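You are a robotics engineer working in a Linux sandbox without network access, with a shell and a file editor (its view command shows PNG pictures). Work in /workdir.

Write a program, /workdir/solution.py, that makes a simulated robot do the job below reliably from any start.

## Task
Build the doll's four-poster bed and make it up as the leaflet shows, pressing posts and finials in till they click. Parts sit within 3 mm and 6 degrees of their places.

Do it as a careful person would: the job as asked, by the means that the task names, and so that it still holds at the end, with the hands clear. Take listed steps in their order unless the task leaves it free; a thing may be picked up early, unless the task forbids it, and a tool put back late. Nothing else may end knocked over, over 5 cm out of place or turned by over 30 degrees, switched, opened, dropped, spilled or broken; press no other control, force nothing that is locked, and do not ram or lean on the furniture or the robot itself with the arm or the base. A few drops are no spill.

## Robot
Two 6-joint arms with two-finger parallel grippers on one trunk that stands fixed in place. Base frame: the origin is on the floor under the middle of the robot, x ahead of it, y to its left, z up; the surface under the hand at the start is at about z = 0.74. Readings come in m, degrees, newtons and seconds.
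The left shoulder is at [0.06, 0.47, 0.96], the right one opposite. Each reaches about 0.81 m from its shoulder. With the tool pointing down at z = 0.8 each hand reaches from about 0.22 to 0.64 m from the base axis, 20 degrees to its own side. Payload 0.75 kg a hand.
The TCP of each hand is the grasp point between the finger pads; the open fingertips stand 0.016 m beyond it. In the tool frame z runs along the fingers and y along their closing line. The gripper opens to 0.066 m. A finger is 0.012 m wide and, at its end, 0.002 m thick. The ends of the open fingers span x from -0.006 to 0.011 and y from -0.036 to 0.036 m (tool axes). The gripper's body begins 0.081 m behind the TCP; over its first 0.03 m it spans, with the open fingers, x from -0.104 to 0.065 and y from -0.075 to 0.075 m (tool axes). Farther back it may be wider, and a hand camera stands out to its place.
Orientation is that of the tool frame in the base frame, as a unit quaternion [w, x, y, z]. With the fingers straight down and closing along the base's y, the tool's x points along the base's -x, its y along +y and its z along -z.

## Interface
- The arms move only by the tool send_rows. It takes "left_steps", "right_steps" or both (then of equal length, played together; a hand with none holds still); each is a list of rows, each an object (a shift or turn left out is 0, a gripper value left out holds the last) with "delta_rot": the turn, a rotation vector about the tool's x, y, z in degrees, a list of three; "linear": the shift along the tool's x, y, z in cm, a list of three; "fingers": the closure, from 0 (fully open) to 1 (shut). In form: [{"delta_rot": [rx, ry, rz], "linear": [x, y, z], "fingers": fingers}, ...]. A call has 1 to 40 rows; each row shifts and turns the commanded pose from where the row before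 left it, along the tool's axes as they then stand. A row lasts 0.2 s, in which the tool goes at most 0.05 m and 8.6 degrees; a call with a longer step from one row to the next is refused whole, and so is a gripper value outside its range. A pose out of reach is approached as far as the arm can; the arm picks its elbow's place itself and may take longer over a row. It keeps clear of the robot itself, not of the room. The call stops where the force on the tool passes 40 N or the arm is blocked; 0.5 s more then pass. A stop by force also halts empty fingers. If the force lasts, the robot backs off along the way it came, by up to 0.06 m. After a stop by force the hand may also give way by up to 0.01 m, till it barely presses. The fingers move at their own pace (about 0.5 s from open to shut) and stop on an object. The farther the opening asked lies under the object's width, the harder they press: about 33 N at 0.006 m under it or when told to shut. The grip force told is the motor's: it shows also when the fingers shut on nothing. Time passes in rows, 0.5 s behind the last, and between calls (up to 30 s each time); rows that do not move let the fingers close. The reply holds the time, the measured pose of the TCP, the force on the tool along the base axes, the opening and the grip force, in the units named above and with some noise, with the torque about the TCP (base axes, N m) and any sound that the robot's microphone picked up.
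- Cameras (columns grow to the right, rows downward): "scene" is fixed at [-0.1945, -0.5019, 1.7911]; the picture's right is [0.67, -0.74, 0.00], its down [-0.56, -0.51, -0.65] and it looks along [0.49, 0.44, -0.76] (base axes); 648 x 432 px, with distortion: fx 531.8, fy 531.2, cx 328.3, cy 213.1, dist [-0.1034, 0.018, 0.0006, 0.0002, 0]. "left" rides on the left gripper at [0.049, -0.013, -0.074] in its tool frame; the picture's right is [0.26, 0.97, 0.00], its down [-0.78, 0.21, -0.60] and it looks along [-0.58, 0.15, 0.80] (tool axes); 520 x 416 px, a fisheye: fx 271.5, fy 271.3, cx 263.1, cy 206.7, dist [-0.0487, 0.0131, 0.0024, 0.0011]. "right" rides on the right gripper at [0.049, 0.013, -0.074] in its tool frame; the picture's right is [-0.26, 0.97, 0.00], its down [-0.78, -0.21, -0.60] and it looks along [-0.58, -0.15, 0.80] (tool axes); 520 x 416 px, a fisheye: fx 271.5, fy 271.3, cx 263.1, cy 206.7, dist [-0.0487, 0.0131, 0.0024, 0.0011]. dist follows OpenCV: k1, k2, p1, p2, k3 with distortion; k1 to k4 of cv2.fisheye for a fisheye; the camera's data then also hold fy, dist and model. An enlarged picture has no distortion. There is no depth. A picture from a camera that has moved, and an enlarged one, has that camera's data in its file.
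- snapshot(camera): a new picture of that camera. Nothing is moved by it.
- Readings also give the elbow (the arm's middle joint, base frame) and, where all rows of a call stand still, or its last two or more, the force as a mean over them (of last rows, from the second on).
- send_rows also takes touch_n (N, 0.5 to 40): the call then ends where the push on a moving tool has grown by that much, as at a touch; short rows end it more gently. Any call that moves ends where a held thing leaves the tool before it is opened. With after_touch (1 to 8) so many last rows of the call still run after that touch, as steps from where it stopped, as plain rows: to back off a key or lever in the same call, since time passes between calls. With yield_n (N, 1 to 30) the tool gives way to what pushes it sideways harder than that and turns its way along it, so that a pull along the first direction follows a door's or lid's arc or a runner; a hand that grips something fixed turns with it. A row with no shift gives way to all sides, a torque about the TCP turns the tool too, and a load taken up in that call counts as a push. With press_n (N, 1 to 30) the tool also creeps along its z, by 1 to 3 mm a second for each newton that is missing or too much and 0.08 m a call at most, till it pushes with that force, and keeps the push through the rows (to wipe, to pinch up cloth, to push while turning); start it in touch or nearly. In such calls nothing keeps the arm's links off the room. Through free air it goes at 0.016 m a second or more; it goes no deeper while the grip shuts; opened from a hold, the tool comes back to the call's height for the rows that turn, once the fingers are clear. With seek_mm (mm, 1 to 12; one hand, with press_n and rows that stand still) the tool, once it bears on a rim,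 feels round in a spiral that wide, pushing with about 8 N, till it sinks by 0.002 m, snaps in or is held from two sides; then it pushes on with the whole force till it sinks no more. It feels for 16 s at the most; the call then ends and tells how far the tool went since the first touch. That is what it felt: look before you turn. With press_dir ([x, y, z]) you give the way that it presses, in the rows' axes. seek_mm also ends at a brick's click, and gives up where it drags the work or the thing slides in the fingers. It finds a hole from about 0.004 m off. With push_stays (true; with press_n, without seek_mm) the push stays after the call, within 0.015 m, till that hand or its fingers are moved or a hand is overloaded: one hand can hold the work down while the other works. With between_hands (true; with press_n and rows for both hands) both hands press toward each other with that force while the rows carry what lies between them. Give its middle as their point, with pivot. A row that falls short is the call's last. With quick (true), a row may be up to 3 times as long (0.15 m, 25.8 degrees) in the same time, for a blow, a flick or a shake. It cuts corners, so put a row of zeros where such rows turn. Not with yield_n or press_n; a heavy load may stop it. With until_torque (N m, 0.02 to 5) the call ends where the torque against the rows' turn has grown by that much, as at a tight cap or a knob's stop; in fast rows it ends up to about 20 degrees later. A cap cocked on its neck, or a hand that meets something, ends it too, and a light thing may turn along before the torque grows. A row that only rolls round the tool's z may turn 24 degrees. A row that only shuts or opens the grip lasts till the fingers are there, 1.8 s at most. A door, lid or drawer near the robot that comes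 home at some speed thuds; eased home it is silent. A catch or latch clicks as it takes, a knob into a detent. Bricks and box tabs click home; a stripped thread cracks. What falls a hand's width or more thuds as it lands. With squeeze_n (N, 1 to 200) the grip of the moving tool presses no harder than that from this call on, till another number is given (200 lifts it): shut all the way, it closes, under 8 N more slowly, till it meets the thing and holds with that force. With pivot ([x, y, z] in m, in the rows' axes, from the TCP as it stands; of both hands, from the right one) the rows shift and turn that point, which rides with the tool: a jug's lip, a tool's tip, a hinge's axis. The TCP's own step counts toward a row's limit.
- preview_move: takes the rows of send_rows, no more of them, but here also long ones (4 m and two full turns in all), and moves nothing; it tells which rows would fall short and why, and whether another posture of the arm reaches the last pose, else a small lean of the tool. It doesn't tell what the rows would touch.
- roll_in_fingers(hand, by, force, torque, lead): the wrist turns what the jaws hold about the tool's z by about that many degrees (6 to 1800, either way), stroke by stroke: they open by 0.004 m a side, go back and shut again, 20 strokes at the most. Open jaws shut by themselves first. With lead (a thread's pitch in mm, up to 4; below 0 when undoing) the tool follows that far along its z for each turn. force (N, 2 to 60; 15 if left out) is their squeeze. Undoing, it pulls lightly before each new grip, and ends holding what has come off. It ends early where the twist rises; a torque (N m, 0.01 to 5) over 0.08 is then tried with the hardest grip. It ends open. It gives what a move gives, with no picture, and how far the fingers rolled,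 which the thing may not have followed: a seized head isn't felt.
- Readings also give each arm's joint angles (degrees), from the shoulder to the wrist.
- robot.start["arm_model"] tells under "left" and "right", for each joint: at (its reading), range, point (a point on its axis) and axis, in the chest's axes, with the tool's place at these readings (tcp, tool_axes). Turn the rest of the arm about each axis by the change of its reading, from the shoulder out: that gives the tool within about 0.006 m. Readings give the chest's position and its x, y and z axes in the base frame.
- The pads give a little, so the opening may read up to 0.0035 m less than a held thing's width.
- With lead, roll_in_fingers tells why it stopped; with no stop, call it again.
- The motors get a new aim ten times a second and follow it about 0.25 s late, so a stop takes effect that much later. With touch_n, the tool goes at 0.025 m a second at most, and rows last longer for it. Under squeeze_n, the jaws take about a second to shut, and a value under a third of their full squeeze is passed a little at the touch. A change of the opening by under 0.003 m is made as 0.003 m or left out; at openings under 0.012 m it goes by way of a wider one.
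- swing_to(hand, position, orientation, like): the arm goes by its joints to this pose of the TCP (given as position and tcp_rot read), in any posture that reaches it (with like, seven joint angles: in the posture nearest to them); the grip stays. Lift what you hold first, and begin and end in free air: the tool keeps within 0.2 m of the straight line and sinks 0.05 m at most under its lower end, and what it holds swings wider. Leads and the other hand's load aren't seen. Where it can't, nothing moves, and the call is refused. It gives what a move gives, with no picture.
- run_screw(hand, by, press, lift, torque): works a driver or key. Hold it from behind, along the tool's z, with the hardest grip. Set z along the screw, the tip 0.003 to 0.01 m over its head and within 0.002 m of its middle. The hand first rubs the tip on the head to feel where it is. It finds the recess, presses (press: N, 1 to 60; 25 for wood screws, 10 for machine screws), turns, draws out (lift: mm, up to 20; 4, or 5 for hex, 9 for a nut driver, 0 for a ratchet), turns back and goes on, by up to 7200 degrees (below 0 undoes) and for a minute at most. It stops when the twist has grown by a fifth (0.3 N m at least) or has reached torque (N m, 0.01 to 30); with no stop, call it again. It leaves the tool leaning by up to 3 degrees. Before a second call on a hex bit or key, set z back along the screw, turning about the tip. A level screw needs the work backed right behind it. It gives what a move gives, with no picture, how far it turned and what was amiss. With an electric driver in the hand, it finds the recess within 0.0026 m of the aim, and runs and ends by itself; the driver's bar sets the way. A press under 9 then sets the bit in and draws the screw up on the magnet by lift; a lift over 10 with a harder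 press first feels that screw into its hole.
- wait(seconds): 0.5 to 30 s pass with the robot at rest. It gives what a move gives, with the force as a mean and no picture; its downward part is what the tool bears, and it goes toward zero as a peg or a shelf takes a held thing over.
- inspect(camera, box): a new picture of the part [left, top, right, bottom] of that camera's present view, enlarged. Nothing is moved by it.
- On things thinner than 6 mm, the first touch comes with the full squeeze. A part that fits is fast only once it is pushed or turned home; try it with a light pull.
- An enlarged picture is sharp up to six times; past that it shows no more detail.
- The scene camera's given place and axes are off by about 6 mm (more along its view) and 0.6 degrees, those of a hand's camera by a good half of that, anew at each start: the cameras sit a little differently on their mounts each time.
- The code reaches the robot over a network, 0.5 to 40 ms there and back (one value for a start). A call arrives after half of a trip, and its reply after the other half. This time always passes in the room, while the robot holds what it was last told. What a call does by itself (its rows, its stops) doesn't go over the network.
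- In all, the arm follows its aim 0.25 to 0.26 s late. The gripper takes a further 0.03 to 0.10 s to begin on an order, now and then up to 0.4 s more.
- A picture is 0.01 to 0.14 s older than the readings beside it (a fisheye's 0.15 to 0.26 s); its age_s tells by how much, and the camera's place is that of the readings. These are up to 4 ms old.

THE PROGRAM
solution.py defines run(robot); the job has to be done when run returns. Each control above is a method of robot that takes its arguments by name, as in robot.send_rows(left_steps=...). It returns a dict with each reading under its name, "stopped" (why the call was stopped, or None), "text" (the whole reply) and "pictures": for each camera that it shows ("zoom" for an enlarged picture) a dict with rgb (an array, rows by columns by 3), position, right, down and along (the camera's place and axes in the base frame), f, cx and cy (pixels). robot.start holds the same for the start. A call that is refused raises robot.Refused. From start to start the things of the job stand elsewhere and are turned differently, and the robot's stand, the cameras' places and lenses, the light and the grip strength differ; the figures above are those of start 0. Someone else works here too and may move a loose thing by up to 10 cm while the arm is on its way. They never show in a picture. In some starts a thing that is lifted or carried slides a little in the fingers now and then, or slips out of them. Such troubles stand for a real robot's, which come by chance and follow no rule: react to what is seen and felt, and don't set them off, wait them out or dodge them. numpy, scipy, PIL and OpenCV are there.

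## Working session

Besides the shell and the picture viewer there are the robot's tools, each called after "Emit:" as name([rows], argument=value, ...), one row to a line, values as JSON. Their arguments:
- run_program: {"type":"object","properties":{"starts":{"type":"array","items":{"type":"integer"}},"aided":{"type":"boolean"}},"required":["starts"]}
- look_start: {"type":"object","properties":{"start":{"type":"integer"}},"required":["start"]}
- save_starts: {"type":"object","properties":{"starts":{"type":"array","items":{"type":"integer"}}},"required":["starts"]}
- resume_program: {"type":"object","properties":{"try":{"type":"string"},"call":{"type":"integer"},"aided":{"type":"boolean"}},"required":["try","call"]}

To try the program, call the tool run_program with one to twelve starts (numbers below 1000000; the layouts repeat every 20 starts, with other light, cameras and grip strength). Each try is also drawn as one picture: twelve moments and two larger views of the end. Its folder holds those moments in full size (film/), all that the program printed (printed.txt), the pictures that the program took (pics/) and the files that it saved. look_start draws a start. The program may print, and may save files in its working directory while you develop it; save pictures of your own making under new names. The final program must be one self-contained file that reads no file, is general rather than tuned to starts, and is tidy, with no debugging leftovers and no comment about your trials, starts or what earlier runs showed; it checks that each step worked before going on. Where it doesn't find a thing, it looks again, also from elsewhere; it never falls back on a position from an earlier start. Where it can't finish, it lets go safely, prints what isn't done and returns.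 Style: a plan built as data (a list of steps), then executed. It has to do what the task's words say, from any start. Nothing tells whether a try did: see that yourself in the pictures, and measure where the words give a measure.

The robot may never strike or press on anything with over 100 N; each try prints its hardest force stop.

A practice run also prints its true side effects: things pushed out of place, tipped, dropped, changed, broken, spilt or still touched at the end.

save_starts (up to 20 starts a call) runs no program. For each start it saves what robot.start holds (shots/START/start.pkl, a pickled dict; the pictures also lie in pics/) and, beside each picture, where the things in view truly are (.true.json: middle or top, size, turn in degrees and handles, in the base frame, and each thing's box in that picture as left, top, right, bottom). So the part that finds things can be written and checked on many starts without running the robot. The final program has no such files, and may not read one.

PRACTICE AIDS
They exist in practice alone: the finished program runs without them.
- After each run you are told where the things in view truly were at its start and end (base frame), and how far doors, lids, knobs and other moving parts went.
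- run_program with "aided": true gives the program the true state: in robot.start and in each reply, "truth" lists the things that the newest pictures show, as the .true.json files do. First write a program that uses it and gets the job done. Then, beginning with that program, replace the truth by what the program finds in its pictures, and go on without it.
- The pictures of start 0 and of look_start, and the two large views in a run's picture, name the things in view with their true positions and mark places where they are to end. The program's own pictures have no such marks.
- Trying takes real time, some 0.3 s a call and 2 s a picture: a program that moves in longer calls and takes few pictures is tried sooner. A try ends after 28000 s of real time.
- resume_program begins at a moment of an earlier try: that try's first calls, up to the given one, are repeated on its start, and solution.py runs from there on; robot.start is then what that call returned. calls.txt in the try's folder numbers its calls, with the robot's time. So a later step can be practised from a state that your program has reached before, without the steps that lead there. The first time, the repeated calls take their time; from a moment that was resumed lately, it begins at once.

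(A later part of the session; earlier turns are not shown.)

```bash
cd /workdir; cat src/g_find.py
```

```text
# ---------------------------------------------------------------- finding things whose place is not known
CELL = 1.6 * MM
SPAN = np.array([way for way in itertools.product((-1, 0, 1), repeat=3) if np.abs(way).sum() == 2])
GROUNDS, DARK_WOOD = ("mat", "table", "brink"), ("mahogany", "panel")
SURE, PLAIN, CLEAR, SEEN, LIKELY, GLIMPSED = 0.85, 0.6, 0.48, 0.35, 0.25, 0.15
ROUGHLY, CLOSELY = (4, 3, 2, 1.2, 0.7, 0.4), (1.3, 0.7, 0.35, 0.2)


def edge_field(image):
    """Each edge's strength, pointing at twice its angle, so that its two ways agree."""
    dx, dy = (cv2.Sobel(image, cv2.CV_32F, *order, scale=1 / 8).reshape(*image.shape[:2], -1) for order in ((1, 0), (0, 1)))
    return np.stack([(dx * dx - dy * dy).sum(-1), (2 * dx * dy).sum(-1)], -1)


class Overhead:
    """A square of a picture, laid flat at the height of its centre; `ground` is what should show in it, where that counts."""

    def __init__(self, view, bodies, centre, half):
        self.eye, self.centre, self.cells = view.origin, centre, int(half / CELL)
        steps = np.arange(-self.cells, self.cells + 1) * CELL
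        points = self.centre + np.stack([*np.meshgrid(steps, steps), np.zeros((len(steps),) * 2)], -1)
        view = view.reduced(1.5 * norm(self.centre - self.eye) / CELL / view.f[0])
        pixels = view.project(points)
        self.tone = view.tone(pixels).astype(np.float32)
        rays = unit(points[::2, ::2] - self.eye).reshape(-1, 3)
        depth, material, _, _ = cast(bodies, self.eye, rays)
        above = self.eye[2] + depth * rays[:, 2] - centre[2]
        material[~((-35 * MM < above) & (above < 6 * MM) if centre[2] else np.isin(material, GROUNDS))] = ""
        self.ground = material.reshape(self.cells + 1, -1).repeat(2, 0).repeat(2, 1)[:-1, :-1]
        self.free = view.shows(pixels) & ndimage.binary_erosion(self.ground != "", border_value=1)
        field = edge_field(self.tone * np.float32([2, 1.5, 1]))
        self.edges = field / (norm(field) + 0.06 ** 2)[..., None]
        ripple = cv2.medianBlur(np.abs(self.tone[..., 2] - cv2.GaussianBlur(self.tone[..., 2], (0, 0), 1.2)), 5)
        self.striped = 1 - 1 / (1 + (ndimage.grey_opening(ripple, 9) / 0.012) ** 4)

    def looks_like(self, material):
        grain = {"ticking": self.striped, "linen": 1 - self.striped, "mat": 1 - self.striped, "table": 1 - self.striped}
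        return likeness(self.tone, material) * grain.get(material, 1)

    def draw(self, solids, pose, reach, value):
        """A picture of this size round the middle, with each solid filled with its value."""
        image = np.zeros((2 * reach + 1,) * 2, np.uint8)
        for solid in sorted(solids, key=lambda solid: apply(pose, solid.points)[:, 2].max()):
            points = apply(pose, solid.points)
            flat = self.eye + (points - self.eye) * ((self.eye - self.centre)[2] / (self.eye[2] - points[:, 2:]))
            cells = (flat - self.centre)[:, :2] / CELL + reach
            cv2.fillConvexPoly(image, cv2.convexHull((16 * cells).astype(np.int32)), value(solid), shift=4)
        return image

    def blank(self, body):
        self.free &= cv2.dilate(self.draw(body.solids, body.pose, self.cells, lambda solid: 1), np.ones((3, 3))) == 0

    def search(self, solids, rest, yaws, count):
        """The likeliest poses of these solids, lying as in `rest` and turned by any of the yaws, with their scores."""
        corners = apply(rest, np.concatenate([solid.points for solid in solids]))
        solids = [solid for solid in solids if solid.material not in ("hole", "band")]
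        middle = (corners.min(0) + corners.max(0)) / 2

        def pose_at(spot, yaw):
            return frame(spot + (self.eye - spot) * middle[2] / (self.eye - spot)[2], turn(Z, yaw)) @ shifted(rest, -middle)

        materials = sorted({solid.material for solid in solids})
        areas = {name: self.ground == name for name in set(self.ground[self.free])}
        ground = sum(area * self.looks_like("table" if name == "brink" else name) for name, area in areas.items())
        inner = sum(ndimage.binary_erosion(self.free & area, iterations=2) for area in areas.values())
        maps = [cv2.GaussianBlur((self.edges[..., k] * inner).astype(np.float32), (0, 0), 1.2) for k in (0, 1)]
        for material in materials:
            telling = self.free & ~ndimage.binary_dilation(self.ground == material)
            maps.append(((self.looks_like(material) - 0.5 * ground) * telling).astype(np.float32))
        reach, scores = int(1.2 * norm(corners - middle).max() / CELL) + 4, []
        for yaw in yaws:
            stencil = self.draw(solids, pose_at(self.centre, yaw), reach, lambda solid: materials.index(solid.material) + 1)
            shape = (stencil > 0).astype(np.float32)
            rim = cv2.dilate(shape, np.ones((7, 7))) - cv2.dilate(shape, np.ones((3, 3)))
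            edges = edge_field(cv2.GaussianBlur(shape, (0, 0), 0.8))
            kernels = [1.5 * edges[..., k] / norm(edges).sum() for k in (0, 1)]
            kernels += [(own / max(own.sum(), 1) - 0.6 * rim / rim.sum()) / len(materials)
                        for own in (stencil == k + 1 for k in range(len(materials)))]
            scores.append(sum(cv2.filter2D(a, -1, b.astype(np.float32), borderType=cv2.BORDER_CONSTANT)
                              for a, b in zip(maps, kernels)))
        best, turned_by = np.max(scores, 0), np.argmax(scores, 0)
        peaks = np.argwhere(best == ndimage.maximum_filter(best, max(reach // 2, 9)))
        peaks = peaks[np.argsort(-best[tuple(peaks.T)])[:count]]
        return [(best[i, j], pose_at(self.centre + CELL * np.array([j - self.cells, i - self.cells, 0]), yaws[turned_by[i, j]]))
                for i, j in peaks]


AWAY, SPECK = frame([0, 0, -1]), box(*[(-0.1, 0.1)] * 3, "")


class Part(Body):
    """A piece of the kit. `doubt` is the covariance of its local pose, `merit` how well it was last seen."""

    def __init__(self, kind, pose=AWAY, merit=0):
        super().__init__(SHAPES[kind], pose)
        self.kind, self.doubt, self.merit, self.placed = kind, spread(1, 1), merit, False
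        self.home, self.trace, self.begun = pose, None, False
        self.corners = np.concatenate([solid.points for solid in self.solids])
        self.middle = (self.corners.min(0) + self.corners.max(0)) / 2

    def lose(self):
        """Give up the part's pose, and keep only the spot on the board over which it was."""
        self.trace = self.centre * [1, 1, 0]
        self.local, self.merit = AWAY, 0

    @property
    def centre(self):
        return apply(self.pose, self.middle)

    @property
    def marks(self):
        """A dozen points that span the part."""
        return apply(self.pose, self.corners[np.unique((self.corners @ SPAN.T).argmax(0))])

    @property
    def carried(self):
        return self.parent is not None and not self.placed

    def unsure(self, mm, degrees):
        """A covariance for the part's pose, from how far it may be shifted, and turned about its middle or the grip."""
        pivot = PADS - self.local[:3, 3] if self.carried else self.local[:3, :3] @ self.middle
        lever = np.eye(6)
        lever[:3, 3:] = np.cross(np.eye(3), pivot)
        return lever @ spread(mm, degrees) @ lever.T


def colour_match(view, bodies, part):
    """How well the picture's colours fit the part where it should show, and on how many points."""
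    pixels = view.project(apply(part.pose, part.corners))
    grid = np.stack(np.meshgrid(*np.linspace(pixels.min(0), pixels.max(0), 24).T), -1).reshape(-1, 2)
    grid = grid[view.shows(grid)]
    if not len(grid):
        return 0, 0
    _, material, _, owner = cast(bodies + view.blinds, view.origin, view.rays(grid))
    tone, own = view.tone(grid[None])[0], owner == bodies.index(part)
    return sum(likeness(tone[own & (material == name)], name).sum() for name in set(material[own])), own.sum()


def merit(views, bodies, part, counts):
    """From 0 to 1: how well the pictures bear out that the part is there."""
    hits, total = counts[part]
    match, points = np.sum([colour_match(view, bodies, part) for view in views], 0)
    return hits / (total + 3) * (0.5 + 0.5 * match / (points + 1))


def camouflage(view, others, part):
    """The share of a part that is of dark wood, and is hidden in the picture or has other dark wood behind it."""
    sights = apply(part.pose, np.concatenate([solid.wire for solid in part.solids]))[::7] - view.origin
    dark = np.concatenate([np.full(len(solid.wire), solid.material in DARK_WOOD) for solid in part.solids])[::7]
    depth, material, _, _ = cast(others, view.origin, unit(sights))
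    return np.mean(dark & (np.isin(material, DARK_WOOD) | (depth < norm(sights) - 3 * MM)))


def plausibility(views, others, part):
    """From 0 to 1; it counts against a pose if the part is sunk in the ground or in something else, or if,
    with no hand on it, it hangs in the air or could be mistaken for the dark wood behind it.
    """
    weight = 1 / (1 + max(-GROUND.clearance([part], 0) - 2 * MM, 0) / (6 * MM))
    if part.carried:
        return weight
    supports = Obstacles(others)
    hanging = supports.clear([Body(part.solids, shifted(part.pose, -7 * MM * Z))], -0.7 * MM)
    buried = not supports.clear([Body([SPECK], frame(part.centre))], 0)
    return weight / (1 + hanging + 3 * buried) * min(2.5 * (1 - np.mean([camouflage(view, others, part) for view in views])), 1)


def best_fit(views, bodies, part, starts, reaches, to_beat=0):
    """Fit a part from each of several (pose, spread in mm, spread in degrees, weight); leave it at the best, and give its merit."""
    others, results = [body for body in bodies if body is not part], [(to_beat, part.local, part.doubt)]
    for part.local, mm, degrees, weight in starts:
        doubts, counts = fit(views, [*others, part], [part], {part: part.unsure(mm, degrees)}, reaches)
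        seen = weight * merit(views, [*others, part], part, counts)
        if seen > max(result[0] for result in results):
            results.append((seen * plausibility(views, others, part), part.local, doubts[part]))
    best, part.local, part.doubt = max(results, key=lambda result: result[0])
    return best


def tipped(part, pose, degrees):
    """The pose, and four more that are tipped about the part's middle."""
    middle = apply(pose, part.middle)
    return [frame(middle, turn(axis, degrees)) @ shifted(pose, -middle) for axis in (0 * X, X, -X, Y, -Y)]


def either_way(part, pose):
    """The pose and, if the part's ends differ, the same with the ends swapped."""
    swapped = pose @ frame(part.middle, turn(X, 180)) @ frame(-part.middle)
    return [pose, swapped] if KINDS[part.kind].lopsided else [pose]


def ways_to_lie(part, pose, eye):
    """Starts for fitting a part that was seen about here: on the mat, on the table, leaning between them, or on the bed."""
    middle, starts = apply(pose, part.middle), []
    axis = (np.abs(middle[:2]) - BOARD_HALF).argmax()
    outward, beyond = np.sign(middle) * np.eye(3)[axis], abs(middle[axis]) - BOARD_HALF[axis]
    lowered = (middle - eye) / (eye - middle)[2] * -TABLE_Z * MM
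    for start in either_way(part, pose):
        extent = np.ptp(apply(start, part.corners) @ outward)
        if middle[2] > FLOOR_Z * MM:
            starts += [(pose, 5, 10, 0.9) for pose in tipped(part, start, 14)]
        if beyond < 15 * MM:
            starts.append((shifted(start, -max(beyond, 0) * outward), (5, 5, 0.3), (0.5, 0.5, 12), 1))
        if beyond + lowered @ outward > extent / 2 - 10 * MM:
            starts.append((shifted(start, lowered), (5, 5, 0.3), (0.5, 0.5, 12), 1))
        if -7 * MM < beyond < extent / 2 + 7 * MM:
            for tilt in np.degrees(np.array([1, 2]) * -TABLE_Z * MM / extent):
                leaning = frame(middle + 0.4 * lowered, turn(np.cross(Z, outward), min(tilt, 45))) @ shifted(start, -middle)
                starts.append((leaning, (5, 5, 2), 8, 0.95))
    return starts


def levelled(part):
    """The part's pose, laid as it would rest on the mat."""
    rest = KINDS[part.kind].rests[0]
    axis = 0 if abs(rest[2, 2]) > 0.5 else 2
    yaw = np.degrees(np.arctan2(part.pose[1, axis], part.pose[0, axis]))
    return frame(part.centre * [1, 1, 0], turn(Z, yaw)) @ shifted(rest, -apply(rest, part.middle) * [1, 1, 0])


def pin_down(views, bodies, part):
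    """Fit a free part that is known roughly to close pictures of it, casting about more widely while it fits poorly; gives its merit."""
    high, reaches = part.centre[2] > 12 * MM, (2, 1.2, 0.6, 0.3)
    lying = [] if high else ways_to_lie(part, levelled(part), part.centre + Z)
    likely = [(part.pose, (3, 3, 1), 3, 0.9 if lying else 1), *lying]
    further = likely + [(pose, 4, 8, 0.85) for pose in tipped(part, part.pose, 12)[1:]]
    seen = best_fit(views, bodies, part, likely, reaches)
    if seen < PLAIN:
        starts = [(shifted(pose, 6 * MM * way), *rest) for pose, *rest in further for way in (0 * X, X, -X, Y, -Y)]
        seen = best_fit(views, bodies, part, starts, reaches, seen)
    for draws in DRAWS[:24].reshape(3, -1, 6) * np.repeat([5 * MM, 0.12], 3):
        if high and seen < CLEAR:
            starts = [(nudged(pose @ frame(part.middle), draw) @ frame(-part.middle), 4, 8, 0.85)
                      for pose in either_way(part, part.pose) for draw in draws]
            seen = best_fit(views, bodies, part, starts, reaches, seen)
    part.local = shifted(part.local, max(-GROUND.clearance([part], 0), 0) * Z)
    part.doubt = part.doubt + part.unsure(0.7, 0.5)
    return seen


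def detect(view, overhead, bodies, kind, count, least):
    """Up to so many parts of this kind that a picture shows with at least that merit, the likeliest first."""
    yaws = range(0, KINDS[kind].yaw_period, KINDS[kind].yaw_step)
    seen = [entry for rest in KINDS[kind].rests for entry in overhead.search(SHAPES[kind], rest, yaws, count + 1)]
    found = []
    for score, pose in sorted(seen, key=lambda entry: -entry[0])[:count + 1]:
        if score > 0.15 + 1.5 * least:
            part = Part(kind)
            part.merit = score * best_fit([view], bodies, part, ways_to_lie(part, pose, view.origin), (1.5, 1, 0.6, 0.35))
            found.append(part)
    return sorted((part for part in found if part.merit > least), key=lambda part: -part.merit)[:count]
```

```bash
cd /workdir; cat src/h_room.py src/k_job.py
```

```text
# ---------------------------------------------------------------- the two arms among the things
PARKED = np.radians([0, -25, 115, 0, 80, 0])
UPPER_PICTURE, FINGER_PICTURE = (90, 0, 430, 250), (120, 90, 400, 330)


def travelled(hand, path):
    """How far the hand has gone at each point of a path of joint angles; turning counts too."""
    poses = np.array([tool_pose(hand, q) for q in path])
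    steps = norm(np.diff(poses[:, :3, 3], axis=0)) + 0.09 * norm(np.diff(poses[:, :3, :3], axis=0).reshape(-1, 9))
    return np.r_[0, np.cumsum(steps)]


def paced(hand, corners, pace):
    """Joint angles along a path, each with its distance from the start and the end; pace gives the step from these."""
    fine = np.concatenate([np.linspace(a, b, 12) for a, b in zip(corners, corners[1:])])
    along, at, stops = travelled(hand, fine), 0, []
    while at < along[-1]:
        at = min(at + pace(at, along[-1] - at), along[-1])
        stops.append((np.array([np.interp(at, along, joint) for joint in fine.T]), at, along[-1] - at))
    return stops


def raised(hand, q, height):
    """Joint angles that hold the hand higher, and a little nearer to the shoulder."""
    T = tool_pose(hand, q)
    lifted = joints_for(hand, shifted(T, height * (Z - 0.2 * unit(T[:3, 3] - SHOULDERS[hand]))))
    if slack(lifted) > 0 and np.abs(lifted - q).max() < 0.8:
        return lifted
    return np.clip(q + height * np.array([0, -2.3, 1, 0, 1, 0]), *LIMITS.T)


def mount_from(shots, hand):
    """Fit a camera's pose on the hand to (picture, opening) of the fingers; gives the share of their edges found, and the pose."""
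    results = []
    for shift in sorted(5 * MM * np.array(list(itertools.product(range(-2, 3), range(-1, 2), range(-2, 3)))), key=norm):
        camera, doubt, shares = Body(local=shifted(camera_mount(hand), shift)), spread(5, 0.35), []
        for view, opening in shots:
            view = copy.copy(view)
            view.camera = camera
            tips, roots = ([Body(FINGERS[side][k:k + 1], frame(side * opening / 2 * Y)) for side in SIDES] for k in (0, 1))
            doubts, counts = fit([view], [Body(palm_solids(hand)), *tips, *roots], tips, {camera: doubt}, ROUGHLY)
            doubt = doubts[camera] + spread(0.2, 0.01)
            hits, total = np.sum(list(counts.values()), 0)
            shares.append(hits / (total + 3))
        results.append((min(shares), camera.local))
        if min(shares) > 0.68:
            break
    return max(results, key=lambda result: result[0])


class Room:
    def __init__(self, robot):
        self.robot, self.parts = robot, []
        self.board, self.surround, self.bed = Body(board_solids()), Body(surround_solids()), Part("bed", np.eye(4))
        self.deck = robot_solids()
        self.bed.doubt = self.bed.unsure((0.2, 0.2, 0.02), (0.01, 0.01, 0.05))
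        self.arms = [Arm(robot, hand) for hand in HANDS]
        self.arms[0].other, self.arms[1].other = self.arms[::-1]

    def things(self, *without):
        """All that stands or lies about."""
        return [self.board, self.surround, Body(self.deck, self.arms[0].offsets.foot()), self.bed,
                *(part for part in self.parts if not part.carried and part not in without)]

    def obstacles(self, part):
        """All that rises from the ground, but for this part."""
        return Obstacles([Body(self.board.solids[2:] + self.surround.solids[2:]), *self.things(part)[2:]])

    def bodies(self):
        return [self.board, self.surround, self.bed, *self.parts, *self.arms[0].bodies, *self.arms[1].bodies]

    # ------------------------------------------------ moving
    def route(self, arm, goal):
        """Corners of a way to the goal that keeps clear of everything, the more so the farther from its ends."""
        tests = [(Obstacles(self.things()), 16 * MM), (Obstacles(arm.other.figure(arm.other.q)), 35 * MM)]
        ends = [[obstacles.clearance(arm.figure(q), most) - 1.5 * MM for q in (arm.q, goal)] for obstacles, most in tests]
        if ends[1][1] < 15 * MM or ends[0][0] < -5 * MM:
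            return None
        heights = sorted(itertools.product((0, 0.04, 0.08, 0.14, 0.22), repeat=2), key=sum)
        for (share, growth), (up, down) in itertools.product([(1, 0.15), (0.6, 0.04)], heights):
            corners = [arm.q, raised(arm.hand, arm.q, up), raised(arm.hand, goal, down), goal]
            stops = paced(arm.hand, corners, lambda gone, left: np.clip(0.5 * min(gone, left), 6 * MM, 22 * MM))
            if all(obstacles.clear(figure, share * min(most, first + growth * gone, last + growth * left))
                   for q, gone, left in sorted(stops, key=lambda stop: min(stop[1:])) for figure in [arm.figure(q)]
                   for (obstacles, most), (first, last) in zip(tests, ends)):
                return corners
        return None

    def park(self, arm):
        """Take an arm out of the way if it can be; tells whether it has moved."""
        corners = np.abs(arm.q - PARKED).max() > 0.1 and self.route(arm, PARKED)
        if corners:
            self.drive(arm, corners)
        return bool(corners)

    def clearings(self, arm, alone=False):
        """Chances to find a way: as things stand, and after the other arm, if it is free, and this one have been parked."""
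        yield
        for mover in [arm] if alone or arm.other.held else [arm.other, arm, arm.other]:
            if self.park(mover):
                yield

    def travel(self, arm, goal, then=()):
        """Take an arm to these joint angles; the other makes room for that, and for the postures that follow."""
        arm.goal = goal
        for _ in self.clearings(arm):
            other = Obstacles(arm.other.figure(arm.other.q))
            corners = all(other.clear(arm.figure(q), 25 * MM) for q in then) and self.route(arm, goal)
            if corners:
                return self.drive(arm, corners)
        raise Trouble(f"the {arm.hand} arm has no free way")

    def drive(self, arm, corners):
        stops = paced(arm.hand, corners, lambda gone, left: np.clip(0.5 * min(gone + 0.01, left), 8 * MM, 46 * MM))
        arm.goal = corners[-1]
        arm.follow([q for q, _, _ in stops] or corners[-1:])

    def vantages(self, arm, point, distance, steep, marks=(), across=None, bearing=None):
        """Joint angles from which the arm's camera sees a point over its fingers, about so many degrees downward, best first.

        The marks should not be hidden; the sight should cross the direction `across`, and head along `bearing`.
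        """
        sight = arm.camera.local[:3, :3] @ turn(X, 22) @ Z
        level = unit(np.cross(sight, X))
        to_tool = np.c_[sight, level, np.cross(sight, level)].T
        options = np.array(list(itertools.product(range(-180, 180, 15), steep + np.array([0, -10, 10, -20, -32]),
                                                  (0, -30, 30, -60, 60), distance * np.array([1, 1.2, 1.5]))))
        looks = Rotation.from_euler("ZYX", options[:, :3], degrees=True).as_matrix()
        eyes = point - options[:, 3:] * looks[:, :, 0]
        poses = np.tile(np.eye(4), (len(options), 1, 1))
        poses[:, :3, :3] = looks @ to_tool
        poses[:, :3, 3] = eyes - poses[:, :3, :3] @ arm.camera.local[:3, 3]
        q = arm.offsets.rough_joints(poses)
        cost = np.abs(options[:, 1] - steep) / 25 + 2 * (options[:, 3] / distance - 1) + 0.15 * norm(q - arm.q)
        cost += 0.15 * np.abs(q[:, 3]) + 0.1 * np.abs(q[:, 5]) + arm.reluctance(q)
        if across is not None:
            cost += 2.5 * (unit(looks[:, :, 0] * [1, 1, 0]) @ unit(across * [1, 1, 0])) ** 2
        if bearing is not None:
            cost += 1 - looks[:, :, 0] @ bearing
        usable = np.flatnonzero((slack(q) > 5) & (options[:, 1] > 12))
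        hiders = [body for body in self.bodies() if not body.rides_on(arm.tool)]
        things, other = Obstacles(self.things()), Obstacles(arm.other.figure(arm.other.q))
        queue, hidden, given = [(cost[i], False, i) for i in usable], {}, []
        heapq.heapify(queue)
        while queue:
            total, final, i = heapq.heappop(queue)
            if not final:
                key = tuple(eyes[i].round(4))
                if len(marks) and key not in hidden:
                    hidden[key] = (cast(hiders, eyes[i], unit(marks - eyes[i]))[0] < norm(marks - eyes[i]) - 12 * MM).mean()
                heapq.heappush(queue, (total + 5 * hidden.get(key, 0), True, i))
            elif all(np.abs(q[i] - q[j]).max() > 0.5 for j in given):
                joints = arm.offsets.joints(poses[i])
                figure = arm.figure(joints)
                if slack(joints) > 2 and things.clear(figure, 25 * MM) and other.clear(figure, 35 * MM):
                    given.append(i)
                    yield joints

    def aim_camera(self, arm, point, distance, steep, alone=False, **wishes):
        for _ in self.clearings(arm, alone):
            for goal in itertools.islice(self.vantages(arm, point, distance, steep, **wishes), 5):
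                corners = self.route(arm, goal)
                if corners:
                    return self.drive(arm, corners)
        raise Trouble(f"the {arm.hand} camera cannot be brought to look there")

    # ------------------------------------------------ looking
    def take(self, arm, view):
        """Find the mat's tone in a new picture."""
        view.balance(self.bodies(), arm.mat_tone)
        if view.mat is None:
            raise Trouble(f"the {arm.hand} camera does not see the board")
        return view

    def locate(self, views, parts=(), reaches=CLOSELY):
        """Refine the poses of the bed, these parts and the arms whose cameras took the views; gives the counts of edges.

        Parts that lie loosely in their places help, but are not trusted to be just there.
        """
        parts, placed = [self.bed, *parts], [part for part in self.parts if part.placed]
        arms = [arm for arm in self.arms if any(view.camera is arm.camera for view in views) or arm.held in parts]
        fitted = [self.board, *placed, *parts]
        if len(arms) > 1:
            fitted += [tip for arm in arms for tip in arm.tips]
        loose = {part: part.local for part in placed if part.kind not in (*ROUND, "canopy")}
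        unknowns = {**{arm.tool: arm.doubt() for arm in arms}, **{part: part.doubt for part in parts},
                    **{part: part.unsure(0.8, 1.5) for part in loose}}
        doubts, counts = fit(views, self.bodies(), fitted, unknowns, reaches)
        for arm in arms:
            arm.learn(doubts[arm.tool])
        for part in parts:
            part.doubt = doubts[part]
        for part in loose:
            part.local = loose[part]
        self.shove(0.15)
        return counts

    def shove(self, mm):
        """Allow for the bed having slid by about so much."""
        self.bed.doubt = self.bed.doubt + self.bed.unsure((mm, mm, 0), (0, 0, 0.4 * mm))

    def look(self, arms, points, part, reaches=CLOSELY, others=()):
        """Take a close-up of these points from each of the arms, and refine what it shows; gives the part's merit.

        Where the part shows poorly, it is also tried in the other poses.
        """
        arms[0].call(self.robot.wait, seconds=0.5)
        views = [arm.close_up(points) for arm in arms]
        counts = self.locate([self.take(arm, view) for arm, view in zip(arms, views)], [part], reaches)
        seen = merit(views, self.bodies(), part, counts)
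        if len(others) and seen < 0.6 * part.merit:
            starts = [(part.local, 0.5, 1, 1), *((pose, 3, 6, 0.8) for pose in others)]
            seen = best_fit([view.held_still() for view in views], self.bodies(), part, starts, ROUGHLY[1:])
        return seen

    def overview(self, arm):
        """Take a wide picture, and find from it where the arm stands."""
        view = self.take(arm, arm.picture(UPPER_PICTURE))
        self.locate([view], reaches=ROUGHLY[1:])
        return view

    def close_in(self, arm, marks, steep, **wishes):
        """Bring the arm's camera to see these points from near by."""
        centre = marks.mean(0)
        self.aim_camera(arm, centre, 0.16 + 0.7 * norm(marks - centre).max(), steep, marks=marks, **wishes)
        self.overview(arm)

    def arm_for(self, point):
        return min(self.arms, key=lambda arm: norm(apply(arm.offsets.base, SHOULDERS[arm.hand]) - point))

    def scan(self, point, parts, least=0.3, levels=(0,), phantoms=(), **wishes):
        """Look round a point for these parts, lying at these heights; each find replaces the one that it is, or the least sure one."""
        arm = self.arm_for(point)
        self.park(arm.other)
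        self.aim_camera(arm, point, 0.3, 75, **wishes)
        if arm.opening < 0.9 * FULL_OPENING:
            arm.grip(FULL_OPENING)
        view, bodies = self.overview(arm), [body for body in self.bodies() if body not in parts]
        for level in levels:
            overhead = Overhead(view, bodies, np.r_[point[:2], level], 0.17)
            for phantom in phantoms:
                overhead.blank(phantom)
            for kind in dict.fromkeys(part.kind for part in parts):
                wanted = [part for part in parts if part.kind == kind]
                for found in detect(view, overhead, bodies, kind, len(wanted), least):
                    part = min(wanted, key=lambda part: (norm(part.centre - found.centre) > 12 * MM, part.merit))
                    if found.merit > part.merit:
                        part.local, part.doubt, part.merit = found.local, found.doubt, found.merit
                        wanted.remove(part)
                    if found.merit > 0.45:
                        overhead.blank(found)

    def find_board(self, arm):
        """Look for the bed on its plate, and set the arm's idea of the board by it."""
        for x, y in [(0.55, 0), (0.55, 0.15 * arm.side), (0.42, 0)]:
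            arm.offsets.base = frame([-x, -y, -0.75])
            arm.update()
            self.aim_camera(arm, np.zeros(3), 0.38, 70)
            view = arm.picture()
            view.balance([self.board, self.bed])
            if view.mat is None:
                continue
            arm.mat_tone = view.mat
            overhead = Overhead(view, [self.surround, *arm.bodies], np.zeros(3), 0.27)
            overhead.ground[:] = "mat"
            (_, pose), = overhead.search(self.bed.solids, np.eye(4), range(-18, 19, 4), 1)
            arm.offsets.base = inv(pose) @ arm.offsets.base
            arm.update()
            counts = fit([view], self.bodies(), [self.board, self.bed], {arm.tool: arm.doubt()}, ROUGHLY)[1]
            hits, total = np.sum(list(counts.values()), 0)
            if hits > max(100, 0.35 * total):
                return view
        raise Trouble("the board is not to be seen")

    def calibrate(self, arm):
        """Learn how the camera sits on the hand, from the fingers at two openings, and where the hand is."""
        self.find_board(arm)
        seen, shots = arm.camera.pose, []
        for opening in (FULL_OPENING, 0.012):
            arm.grip(opening)
            shots.append((self.take(arm, arm.picture(FINGER_PICTURE)), arm.opening))
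        arm.grip(FULL_OPENING)
        share, mount = mount_from(shots, arm.hand)
        note("calibrated", arm.hand, float(share), fmt(gap(camera_mount(arm.hand), mount)))
        if share < 0.4:
            raise Trouble(f"the {arm.hand} camera does not make out the fingers")
        arm.camera.local, arm.tool.local = mount, seen @ inv(mount)
        arm.learn(spread(1.5, 0.25))


# ---------------------------------------------------------------- the job
# For parts that go into an opening: its depth, points round it, the part's size there, and the miss allowed; all in mm.
Fit = collections.namedtuple("Fit", "depth marks size within")
SLOT = Fit(11.2, list(itertools.product([0], (-30, 30), (11, 30))), 27, 0.45)
FITS = {
    "headboard": SLOT,
    "footboard": SLOT,
    "post": Fit(10.6, list(itertools.product((-9, 9), (-9, 9), (10, 35))), 15, 0.7),
    "canopy": Fit(7.7, list(itertools.product((-36, 36), (-68, 68), (-5, 25))), 70, 0.9),
    "finial": Fit(7.8, list(itertools.product((-9, 9), (-9, 9), (7, 35))), 15, 0.7),
}
EDGE = np.array([-4.8, 0, 7]) * MM
PRESSES = (8, 13, 18, 24, 30, 35, 40)


class Job(Hands):
    def on_bed(self, place, above=0.0):
        return shifted(self.bed.pose @ place, above * Z)

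    def approach(self, arm, place, above, marks):
        """Carry the held part to a little over its place, and have the other camera look on."""
        self.hover(arm, self.on_bed(place, above + 12 * MM), self.on_bed(place))
        self.watch(arm, marks, arm)
        self.look_in_hand([arm, arm.other], np.r_[marks, marks + 12 * MM * Z])

    def align(self, arm, place, above, marks, size, within):
        """Hold the part's origin so far above its place, as both cameras see it; a turn counts as the shift at this size."""
        part, weights = arm.held, np.array([1, 1, 0.4, size, size, size])
        for _ in range(4):
            arm.settle(self.on_bed(place, above) @ inv(part.local), part.local[:3, 3], size, 0.7 * within)
            before = inv(self.bed.pose) @ part.pose
            part.doubt = part.doubt + part.unsure(0.3, 0.5)
            seen = self.look([arm, arm.other], marks, part)
            after = inv(self.bed.pose) @ part.pose
            note("align", seen, fmt(gap(self.on_bed(place, above), part.pose)), "changed", fmt(gap(before, after)), part, self.bed)
            if seen < GLIMPSED:
                raise Trouble(f"the {part.kind} does not show over its place")
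            if norm(weights * gap(before, after)) < within:
                return

    def insert(self, arm, place):
        """Lower the held part into its opening, aiming anew where it lands on the rim; a round one slides down once let go."""
        part = arm.held
        depth, marks, size, within = (np.multiply(value, MM) for value in FITS[part.kind])
        marks = apply(self.on_bed(place), marks)
        self.approach(arm, place, depth, marks)
        self.bring(arm, self.on_bed(place, depth + 3 * MM))
        for attempt in range(8):
            if attempt % 2 == 0:
                if attempt:
                    self.look([arm, arm.other], marks, part)
                    self.watch(arm, marks, arm.other)
                self.align(arm, place, depth + 2 * MM, marks, size, within)
            miss = arm.settle(self.on_bed(place, depth + 1.5 * MM) @ inv(part.local), part.local[:3, 3], size, within)
            note("settled", miss, fmt(gap(self.on_bed(place, depth), part.pose)))
            self.bring(arm, self.on_bed(place, depth - 5.5 * MM), 2 * MM)
            self.shove(0.5)
            part.doubt = part.doubt + part.unsure(1, 2)
            if self.height(part, place) < depth - 3 * MM:
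                seen = self.look([arm, arm.other], marks, part)
                note("entered?", seen, fmt(gap(self.on_bed(place, depth), part.pose)), part, self.bed)
                if self.height(part, place) < depth - 2.5 * MM:
                    self.bring(arm, shifted(part.pose, -(self.height(part, place) + 1.5 * MM) * Z), 3 * MM)
                    arm.relax()
                    self.let_go(arm)
                    if part.kind in ROUND:
                        part.local, part.doubt = self.on_bed(place, MM), part.unsure((1, 1, 2), 2)
                    return
            self.bring(arm, self.on_bed(place, depth + 2.5 * MM))
        raise Trouble(f"the {part.kind} does not go in")

    def height(self, part, place):
        return part.pose[2, 3] - self.on_bed(place)[2, 3]

    def lay_on(self, arm, place):
        """Lay a soft part down; the mattress is aimed from above the rails that it goes between."""
        part, marks = arm.held, Part(arm.held.kind, self.on_bed(place)).marks
        rails = 6 * MM if part.kind == "mattress" else 0
        self.approach(arm, place, rails + 3 * MM, marks)
        self.align(arm, place, rails + 3 * MM, marks, 0.03, 1.0 * MM)
        miss = arm.settle(self.on_bed(place, rails + 0.5 * MM) @ inv(part.local), part.local[:3, 3], 0.03, 0.7 * MM)
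        note("settled", miss, fmt(gap(self.on_bed(place), part.pose)))
        if rails:
            self.bring(arm, self.on_bed(place, -MM))
        self.let_go(arm)

    def set_before(self, arm, place):
        """Put the trundle on the plate, and its nose under the bed."""
        part, before = arm.held, shifted(place, -18 * MM * X)
        self.hover(arm, self.on_bed(before, 12 * MM), self.on_bed(place))
        self.look_in_hand([arm], np.r_[part.marks, apply(self.on_bed(shifted(place, 0.05 * X)), part.corners)])
        self.bring(arm, self.on_bed(before, 3 * MM))
        arm.settle(self.on_bed(before, 2.5 * MM) @ inv(part.local), part.local[:3, 3], 0.05, 1.2 * MM, 3)
        self.bring(arm, self.on_bed(place, 0.5 * MM))
        self.let_go(arm)

    def push_under(self, part, place):
        """Push the trundle home with the fingertips, one on each side of its knob."""
        hands = [pose for pose, _, _ in pinches([(0, 0, 9.3)], Y, 10, range(-60, 1, 10), floor=6)]
        front = part.solids[0].points
        poses = [shifted(pose, front[:, 0].min() * X) for pose in fingertip_stances(hands, 0.035, front[:, 2].max())]
        grips = stances(poses, 0.035, np.zeros(len(poses)))
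        way = cheapest([[Stations(self, arm, part, [pose], 0, grips) for pose in (part.pose, self.on_bed(place))]
                        for arm in self.arms], grips)
        if way is None:
            raise Trouble("no hand can push the trundle")
        arm, stance = way.arm, inv(way.start) @ way.take
        arm.grip(way.width)
        self.travel(arm, arm.offsets.joints(part.pose @ shifted(stance, 4 * MM * (Z - X))), [arm.offsets.joints(way.leave)])
        self.make_sure(arm, part)
        arm.move(part.pose @ shifted(stance, -2 * MM * X))
        for short in np.array([25, 5, 0]) * MM:
            if (inv(self.on_bed(place)) @ part.pose)[0, 3] < -short - 0.7 * MM:
                stop = self.on_bed(shifted(place, -short * X))
                arm.move(stop @ stance, 5 * MM, free=False)
                part.local, part.doubt = stop, part.unsure((2, 2, 0.1), (0.1, 0.1, 2))
                self.shove(1)
                self.make_sure(arm, part)
                note("pushed", short, fmt(gap(stop @ stance, arm.pose)), fmt(gap(stop, part.pose)), part, self.bed)
                stance = shifted(stance, np.clip((inv(part.pose) @ arm.pose - stance)[0, 3], -2 * MM, 2 * MM) * X)
        arm.move(shifted(arm.pose, -15 * MM * X) @ frame(-20 * MM * Z), free=False)
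        self.check(part, place)

    def press_home(self, part, place):
        """Bear on the top of a part that stands in its hole, with the lower edge of the shut fingers, till it clicks."""
        if not any(arm.clicked for arm in self.arms):
            top, tilts = part.corners[:, 2].max() * Z, np.array([70, 64, 76, 58, 82])
            poses = [frame(top, turn(Y, 180 - tilt) @ turn(Z, 180)) @ frame(-EDGE) for tilt in tilts]
            way = station(self, self.arms, part, endings(part.kind, self.on_bed(place)), stances(poses, 0, abs(tilts - 70) / 20))
            if way is None:
                raise Trouble(f"no hand can press on the {part.kind}")
            arm = way.arm
            note("press plan", arm.hand, float(way.cost), round(angle(way.take[:3, 2], -Z)))
            arm.grip(0, FIRMLY)
            self.travel(arm, arm.offsets.joints(shifted(way.take, 15 * MM * Z)), [arm.offsets.joints(way.take)])
            with contextlib.suppress(Trouble):
                self.watch(arm, np.r_[part.marks, [apply(arm.pose, EDGE)]], arm)
            around = apply(part.pose, top) + 0.04 * np.r_[np.eye(3), -np.eye(3)]
            seen = self.look([arm, arm.other], np.r_[part.marks, around], part, ROUGHLY[2:])
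            note("there", seen, part, self.bed)
            stance = shifted(way.take, apply(part.pose, top) - apply(way.take, EDGE))
            arm.move(shifted(stance, 3 * MM * Z), 3 * MM)
            miss = arm.settle(shifted(stance, 2.5 * MM * Z), EDGE, 0.01, 1.3 * MM, 3)
            note("over top", miss)
            for newtons in PRESSES:
                if not arm.clicked and apply(arm.pose, EDGE)[2] > apply(stance, EDGE)[2] - 8 * MM:
                    arm.press(stance, EDGE, -newtons * Z)
                    note("pressed", newtons, fmt(gap(stance @ frame(EDGE), arm.pose @ frame(EDGE))), force(arm), arm.opening, part)
            arm.relax()
            arm.move(shifted(stance, 15 * MM * Z), free=False)
            self.shove(1.5)
            if not arm.clicked:
                part.begun = False
                raise Trouble(f"the {part.kind} did not click")
        part.local = place

    def make_sure(self, arm, part):
        """See that a part which was let go is still there."""
        seen = self.look([arm], part.marks, part, ROUGHLY[2:])
        note("there", seen, part, self.bed)
        if seen < GLIMPSED:
            part.begun = False
            raise Trouble(f"the {part.kind} is not where it was left")

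    def check(self, part, place):
        """Make sure that a part which was let go sits in its place."""
        self.shove(1)
        goal = self.nearest(part, place)
        part.local = self.on_bed(goal)
        part.doubt = part.unsure((2, 2, 0.3), (0.3, 0.3, 3)) if part.kind == "trundle" else part.unsure(2, 3)
        seen = self.look(self.arms, part.marks, part, ROUGHLY[2:])
        note("check", seen, fmt(gap(self.on_bed(goal), part.pose)), part, self.bed)
        if seen < GLIMPSED or not self.sits(part, place):
            part.begun = False
            raise Trouble(f"the {part.kind} does not sit right")
        level = [1, 1, 0, 0, 0, 1] if part.kind in ("trundle", *SOFT) else 0
        part.local = nudged(goal, gap(goal, inv(self.bed.pose) @ part.pose) * level)

    def install(self, step, part):
        """Bring a part to its place, unless it is there already, and see that it sits."""
        taken = not part.begun and self.fetch(part, step.place)
        if taken:
            step.put(self, *taken)
        part.begun = True
        step.finish(self, part, step.place)
        part.parent, part.placed, part.merit = self.bed, True, 1

    def do(self, step):
        """Carry out a step of the plan with the part that is known best; tells whether it is done."""
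        part = max((part for part in self.parts if part.kind == step.kind and not part.placed), key=lambda part: part.merit)
        return self.persist(self.install, step, part)

    def wind_up(self):
        """Put down what is still held, and take the hands away."""
        for arm in self.arms:
            with contextlib.suppress(Trouble):
                if arm.held:
                    self.put_aside(arm)
        self.withdraw()
        for arm in 2 * self.arms:
            with contextlib.suppress(Trouble):
                self.park(arm)


Step = collections.namedtuple("Step", "kind place put finish")
PLAN = [
    Step("trundle", at(63.4, 0, FLOOR_Z), Job.set_before, Job.push_under),
    Step("headboard", at(BED_X, 68, 38, 90), Job.insert, Job.check),
    Step("footboard", at(BED_X, -68, 38, 90), Job.insert, Job.check),
    Step("mattress", at(BED_X, 0, DECK_Z), Job.lay_on, Job.check),
    Step("pillow", at(BED_X, 44.3, 57), Job.lay_on, Job.check),
    Step("quilt", at(BED_X, -16.3, 57), Job.lay_on, Job.check),
    *(Step("post", at(x, y, 39.4), Job.insert, Job.press_home) for x, y in SOCKETS),
    Step("canopy", at(BED_X, 0, 149.2), Job.insert, Job.check),
    *(Step("finial", at(x, y, 158.4), Job.insert, Job.press_home) for x, y in SOCKETS),
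]


def run(robot):
    job = Job(robot)
    undone = list(itertools.dropwhile(job.do, PLAN)) if job.survey() else PLAN
    job.wind_up()
    print(f"Not done: {', '.join(step.kind for step in undone)}." if undone else "The bed is built and made up.")
```

```bash
cd /workdir; cat src/j_work.py; cat dev/dry.py
```

```text
# ---------------------------------------------------------------- taking and leaving parts
TILES = [np.array([x, y * side, 0]) for side in (1, -1) for x, y in [(0.09, 0.12), (-0.1, 0.1), (-0.1, 0.32), (0.09, 0.32)]]
LEVELS = np.array([0, FLOOR_Z, 46, 64]) * MM  # the mat, the plate, the bed's frame, the bedding
LOOSE = ("trundle", "canopy", "quilt", "mattress", "pillow", "finial", "finial", "finial", "finial")
SOFT, GENTLY, FIRMLY = ("mattress", "quilt", "pillow"), 6, 200
# Within these leeways a part needs only to be pushed home.
LEEWAYS = {"trundle": ((80, 8, 4), 8), "post": ((9, 9, 12), 8), "finial": ((4, 4, 7), 12)}
# A slot, or the rails, keep these parts near enough to their places once they are down in them.
CONFINED = {"headboard": ((3, 5, 3.5), 8), "footboard": ((3, 5, 3.5), 8), "mattress": ((4.5, 4.5, 2.8), 7)}
ATTEMPTS = 10


def at(x, y, z, yaw=0):
    return frame(np.array([x, y, z]) * MM, turn(Z, yaw))


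def apart(part, A, B):
    """How far two poses of a part lie apart, in mm and degrees; a round one's turn about its axis does not count."""
    turned_by = angle(A[:3, 2], B[:3, 2]) if part.kind in ROUND else np.degrees(norm(gap(A, B)[3:]))
    return norm(apply(A, part.middle) - apply(B, part.middle)) / MM, turned_by


def endings(kind, place):
    """The poses in which a part may be let go, with their costs.

    The trundle is left with its nose just under the bed; a soft part may still lean on its near edge,
    and the mattress hangs a little above the deck, as the fingers must keep over the rails.
    """
    if kind == "trundle":
        return [(shifted(place, -56 * MM * place[:3, 0]), 0)]
    if kind not in SOFT:
        return [(pose, 0) for pose in alike(kind, place)]
    edge, poses = apply(place, SHAPES[kind][0].points[:, 0].min() * X), []
    for pose, tilt in itertools.product(alike(kind, place), range(0, 29, 4)):
        lift = 2.5 + tilt / 6 if kind == "mattress" else 1
        poses.append((frame(edge + lift * MM * Z, turn(place[:3, 1], -tilt)) @ shifted(pose, -edge), tilt / 10))
    return poses


class Hands(Room):
    setbacks = 0

    def persist(self, action, *arguments, attempts=ATTEMPTS):
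        """Carry out an action, going at it anew after each trouble; tells whether it is done."""
        for arm in self.arms:
            arm.shunned, arm.clicked = [], False
        for self.setbacks in range(attempts):
            try:
                action(*arguments)
                return True
            except Trouble as trouble:
                print(f"Trouble: {trouble}.")
                note("TROUBLE", str(trouble))
                for arm in self.arms:
                    arm.shunned += [] if arm.goal is None else [arm.goal]
                self.shove(1.5)
                self.withdraw()
        return False

    def survey(self):
        """Get to know the arms and the cameras, and look over the whole board; tells whether both arms can work."""
        loose = [Part(kind) for kind in LOOSE]
        self.parts = [*(Part("post", at(x, y, 0), 1) for x, y in POST_HOLDERS),
                      *(Part(kind, at(x, y, 0), 1) for kind, (x, y) in PANEL_HOLDERS.items()), *loose]
        if not all(self.persist(arm.follow, [PARKED]) for arm in self.arms):
            return False
        for arm in self.arms:
            if not self.persist(self.calibrate, arm):
                return False
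            for tile in TILES:
                if tile[1] * arm.side > 0:
                    self.persist(self.scan, tile, [part for part in loose if part.merit < SURE], attempts=2)
            self.persist(self.park, arm)
        return True

    def examine(self, part):
        """Look at a part that lies or stands free, from two sides, and find just how it lies; tells whether it is there."""
        arm, centre, marks, views = self.arm_for(part.centre), part.centre, part.marks, []
        for _ in range(2):
            self.close_in(arm, marks, 48, across=centre - views[0].origin if views else None)
            views.append(self.take(arm, arm.close_up(marks, 25)).held_still(arm.bodies))
        part.merit = pin_down(views, self.things(), part)
        note("examined", float(part.merit), part)
        return part.merit > SEEN

    def sightings(self, part, place):
        """Poses in which a lost part may lie: where it came from or was going, then what shows round there and all over the board.

        Faint finds wait till the whole board has been seen; then it is looked over from other sides.
        """
        spots, phantoms = [*TILES, BED_X * MM * X], []
        if part.trace is not None:
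            yield from (pose for pose in (part.home, self.bed.pose @ place) if norm((apply(pose, part.middle) - part.trace)[:2]) < 15 * MM)
            spots = [part.trace, *sorted(spots, key=lambda spot: norm(spot - part.trace))]
        for bearing in (None, Y, -Y):
            finds = [Part(part.kind) for _ in spots]
            for spot, found in zip(spots, finds):
                self.scan(spot, [found], 0.1, LEVELS if norm(spot - self.bed.centre) < 0.2 else LEVELS[:1], phantoms, bearing=bearing)
                if found.merit > 0.3:
                    phantoms.append(found)
                    yield found.pose
            for found in sorted((found for found in finds if 0 < found.merit <= 0.3), key=lambda found: -found.merit)[:3]:
                yield found.pose

    def find(self, part, place):
        """Make sure of a part where it was last seen, or else search for it."""
        if part.merit:
            if self.examine(part):
                return
            part.lose()
        for part.local in self.sightings(part, place):
            if self.examine(part):
                return
            part.local, part.merit = AWAY, 0
        raise Trouble(f"the {part.kind} is nowhere to be seen")

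    def take_up(self, part, way):
        arm, grip = way.arm, inv(way.start) @ way.take
        part.local = part.home = way.start
        arm.grip(room_to_open(arm, way.take, way.width, self.obstacles(part)))
        self.travel(arm, arm.offsets.joints(way.take @ frame(-STAND_OFF * Z)), [arm.offsets.joints(way.take)])
        around = apply(way.take, PADS) + 0.03 * np.r_[np.eye(3), -np.eye(3)]
        for back, marks in ((14 * MM, np.r_[around, part.marks]), (0, around)):
            seen = self.look([arm], marks, part)
            note("seen", seen, part)
            if seen < (LIKELY if back and not self.setbacks else GLIMPSED):
                raise Trouble(f"the {part.kind} is not where it was")
            arm.move(part.pose @ grip @ frame(-back * Z))
        miss = arm.settle(part.pose @ grip, TIP, 0.02, 1.0 * MM, tries=3)
        arm.grip(0, GENTLY if part.kind in SOFT else FIRMLY)
        note("gripped", miss, arm.opening, way.width)
        if not max(way.width - 5 * MM, 0.3 * way.width) < arm.opening < way.width + 3 * MM:
            raise Trouble(f"the {part.kind} is not in the fingers")
        part.local, part.parent = inv(arm.pose) @ part.pose, arm.tool
        part.local = shifted(part.local, -apply(part.local @ grip, PADS)[1] * Y)
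        arm.held, arm.hold, arm.hold_opening = part, part.local, arm.opening
        arm.trusted, arm.clicked = True, False
        arm.rise(25 * MM)
        self.look_in_hand([arm], part.marks)

    def look_in_hand(self, arms, marks):
        """See how the part lies in the first arm's fingers, where it may have slid.

        One that has slid, and a finial, which is easily caught askew, is trusted only if it shows clearly.
        """
        arm, part = arms[0], arms[0].held
        part.doubt = part.unsure((1.5, 0.4, 1.5), (3, 6, 1.5))
        slides = [frame(PADS + slide, turn(Y, degrees)) @ shifted(part.local, -PADS)
                  for slide in 6 * MM * np.array([0 * X, X, -X, Z]) for degrees in (0, -14, 14, -30, 30)]
        seen = self.look(arms, marks, part, ROUGHLY[1:], slides)
        note("in hand", seen, part, self.bed)
        off, turned_by = apart(part, arm.hold, part.local)
        slid = off > 5 or turned_by > 8
        if seen < (CLEAR if (slid or part.kind == "finial") and self.setbacks < 4 else GLIMPSED):
            part.local, arm.trusted = arm.hold, False
            raise Trouble(f"the {part.kind} does not show well in the fingers")
        if slid:
            arm.hold = part.local
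            raise Trouble(f"the {part.kind} has slid in the fingers")

    def hover(self, arm, pose, then):
        """Carry the held part to this pose, on its way to that one."""
        tool = inv(arm.held.local)
        self.travel(arm, arm.offsets.joints(pose @ tool), [arm.offsets.joints(then @ tool)])

    def bring(self, arm, pose, step=4 * MM):
        """Move the held part straight to this pose; it may touch things on the way."""
        arm.move(pose @ inv(arm.held.local), step, free=False)
        note("brought", fmt(gap(pose, arm.held.pose)), force(arm))

    def watch(self, arm, marks, beside):
        """Bring the other arm's camera to see these points, from another side than the camera of the arm `beside` does."""
        self.close_in(arm.other, marks, 35, across=marks.mean(0) - beside.camera.pose[:3, 3], alone=True)

    def let_go(self, arm):
        """Open the fingers and draw them back."""
        opening = arm.opening + 6 * MM
        if arm.held:
            part = arm.release()
            part.doubt = part.unsure(2, 3)
            opening = room_to_open(arm, shifted(arm.pose, MM * Z), arm.opening, self.obstacles(part)) or opening
        arm.grip(opening)
        arm.move(arm.pose @ frame(-STAND_OFF * Z), free=False)

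    def nudge(self, part, way, outcome):
        """Push a part along the mat with the shut fingertips."""
        arm = way.arm
        arm.grip(0)
        self.travel(arm, arm.offsets.joints(way.take @ frame(-STAND_OFF * Z)), [arm.offsets.joints(way.leave)])
        if self.look([arm], part.marks, part) < GLIMPSED:
            raise Trouble(f"the {part.kind} is not where it was")
        arm.move(way.take)
        arm.settle(way.take, TIP, 0.01, 1.0 * MM, tries=2)
        arm.move(way.leave, 3 * MM, free=False)
        part.local = outcome
        part.lose()
        arm.move(shifted(way.leave, 0.02 * Z - 4 * MM * way.goal[:3, 0]) @ frame(-STAND_OFF * Z), free=False)

    def set_down(self, arm, pose):
        self.hover(arm, shifted(pose, 15 * MM * Z), pose)
        with contextlib.suppress(Trouble):
            self.look_in_hand([arm], arm.held.marks)
        if arm.held:
            self.bring(arm, shifted(pose, -0.5 * MM * Z))
            self.let_go(arm)

    def put_aside(self, arm):
        """Lay the held part on the bare mat, as flat as the present grip allows."""
        part, goals = arm.held, []
        for (pose, cost), tilt in itertools.product(lay_bys(self, part), range(-75, 76, 15)):
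            middle = apply(pose, part.middle)
            pose = frame(middle, turn(pose[:3, 1], tilt)) @ shifted(pose, -middle)
            pose = shifted(pose, -apply(pose, part.corners)[:, 2].min() * Z)
            goals += [(pose @ frame(R=turn(Z, spin)), cost + abs(tilt) / 15) for spin in KINDS[part.kind].spins]
        way = leaving(self, arm, goals)
        if way is None:
            raise Trouble(f"there is no room to put the {part.kind} down")
        self.set_down(arm, way.goal)
        if part.merit:
            part.lose()

    def sits(self, part, place, leeway=None):
        """Whether a part lies at its place on the bed, within a leeway along the three axes (mm) and of turn (degrees).

        If none is given, it is a narrow one that widens with each setback, towards what the leaflet allows.
        """
        goal = self.bed.pose @ self.nearest(part, place)
        near = min(2 + 0.3 * self.setbacks, 2.9)
        mm, degrees = leeway or CONFINED.get(part.kind, ((near, near, 3.5), 2 * near))
        return norm((part.centre - apply(goal, part.middle)) / mm) < MM and apart(part, goal, part.pose)[1] < degrees

    def nearest(self, part, place):
        """Of the ways in which a part can lie at its place, the one that it is turned least from."""
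        return min(alike(part.kind, place), key=lambda pose: apart(part, self.bed.pose @ pose, part.pose)[1])

    def fetch(self, part, place):
        """Take up a part so that it can go to this place on the bed, unless it is there already.

        Gives the arm, and the pose on the bed in which that is to let it go.
        """
        for arm in self.arms:
            if arm.held:
                way = arm.trusted and self.setbacks % 3 and leaving(self, arm, endings(part.kind, self.bed.pose @ place))
                if way:
                    return arm, inv(self.bed.pose) @ way.goal
                self.put_aside(arm)
        for _ in range(4):
            self.find(part, place)
            if self.sits(part, place, LEEWAYS.get(part.kind)):
                return None
            way, final = plan(self, part, endings(part.kind, self.bed.pose @ place))
            push = nudging(self, part, way is None)
            if push:
                note("nudge", push[0].arm.hand, float(push[0].cost), fmt(gap(part.pose, push[1])), fmt(gap(push[0].take, push[0].leave)))
                self.nudge(part, *push)
                continue
            if way is None:
                raise Trouble(f"no grip brings the {part.kind} to its place")
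            note("plan", way.arm.hand, float(way.cost), final, round(angle(way.take[:3, 2], -Z)), round(angle(way.leave[:3, 2], -Z)))
            ending = inv(self.bed.pose) @ way.goal
            self.take_up(part, way)
            if final:
                return way.arm, ending
            self.set_down(way.arm, way.goal)
        raise Trouble(f"the {part.kind} cannot be taken the right way")

    def withdraw(self):
        """Get the hands off whatever they may touch; a part that has clicked home is let go."""
        for arm in self.arms:
            with contextlib.suppress(Trouble):
                if not Obstacles(self.things()).clear(arm.figure(arm.q), 6 * MM):
                    arm.relax()
                    if arm.held and not arm.clicked:
                        arm.rise(20 * MM)
                    else:
                        self.let_go(arm)
# replays recorded replies through solution.py (arguments are ignored)
import sys,pickle,os,numpy as np
def calls(run):
    f=open(f'/workdir/runs/{run}/calls.pkl','rb'); L=[]
    while True:
        try: L.append(pickle.load(f))
        except EOFError: return L
class End(BaseException): pass
class Replay:
    class Refused(Exception): pass
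    def __init__(s,run): s.L=calls(run); s.start=s.L[0][2]; s.i=0
    def __getattr__(s,name):
        def call(**k):
            s.i+=1
            if s.i>=len(s.L): raise End('end of record')
            n,a,r=s.L[s.i]
            if n!=name or a.get('camera')!=k.get('camera'): raise End(f'call {s.i}: {name} but recorded {n}')
            if isinstance(r,str): raise s.Refused(r)
            return r
        return call
if __name__=='__main__':
    os.makedirs('/tmp/dry',exist_ok=True); os.chdir('/tmp/dry'); G={'__name__':'sol'}; exec(compile(open('/workdir/solution.py').read(),'solution.py','exec'),G)
    try: G['run'](Replay(sys.argv[1]))
    except End as e: print(e)
```

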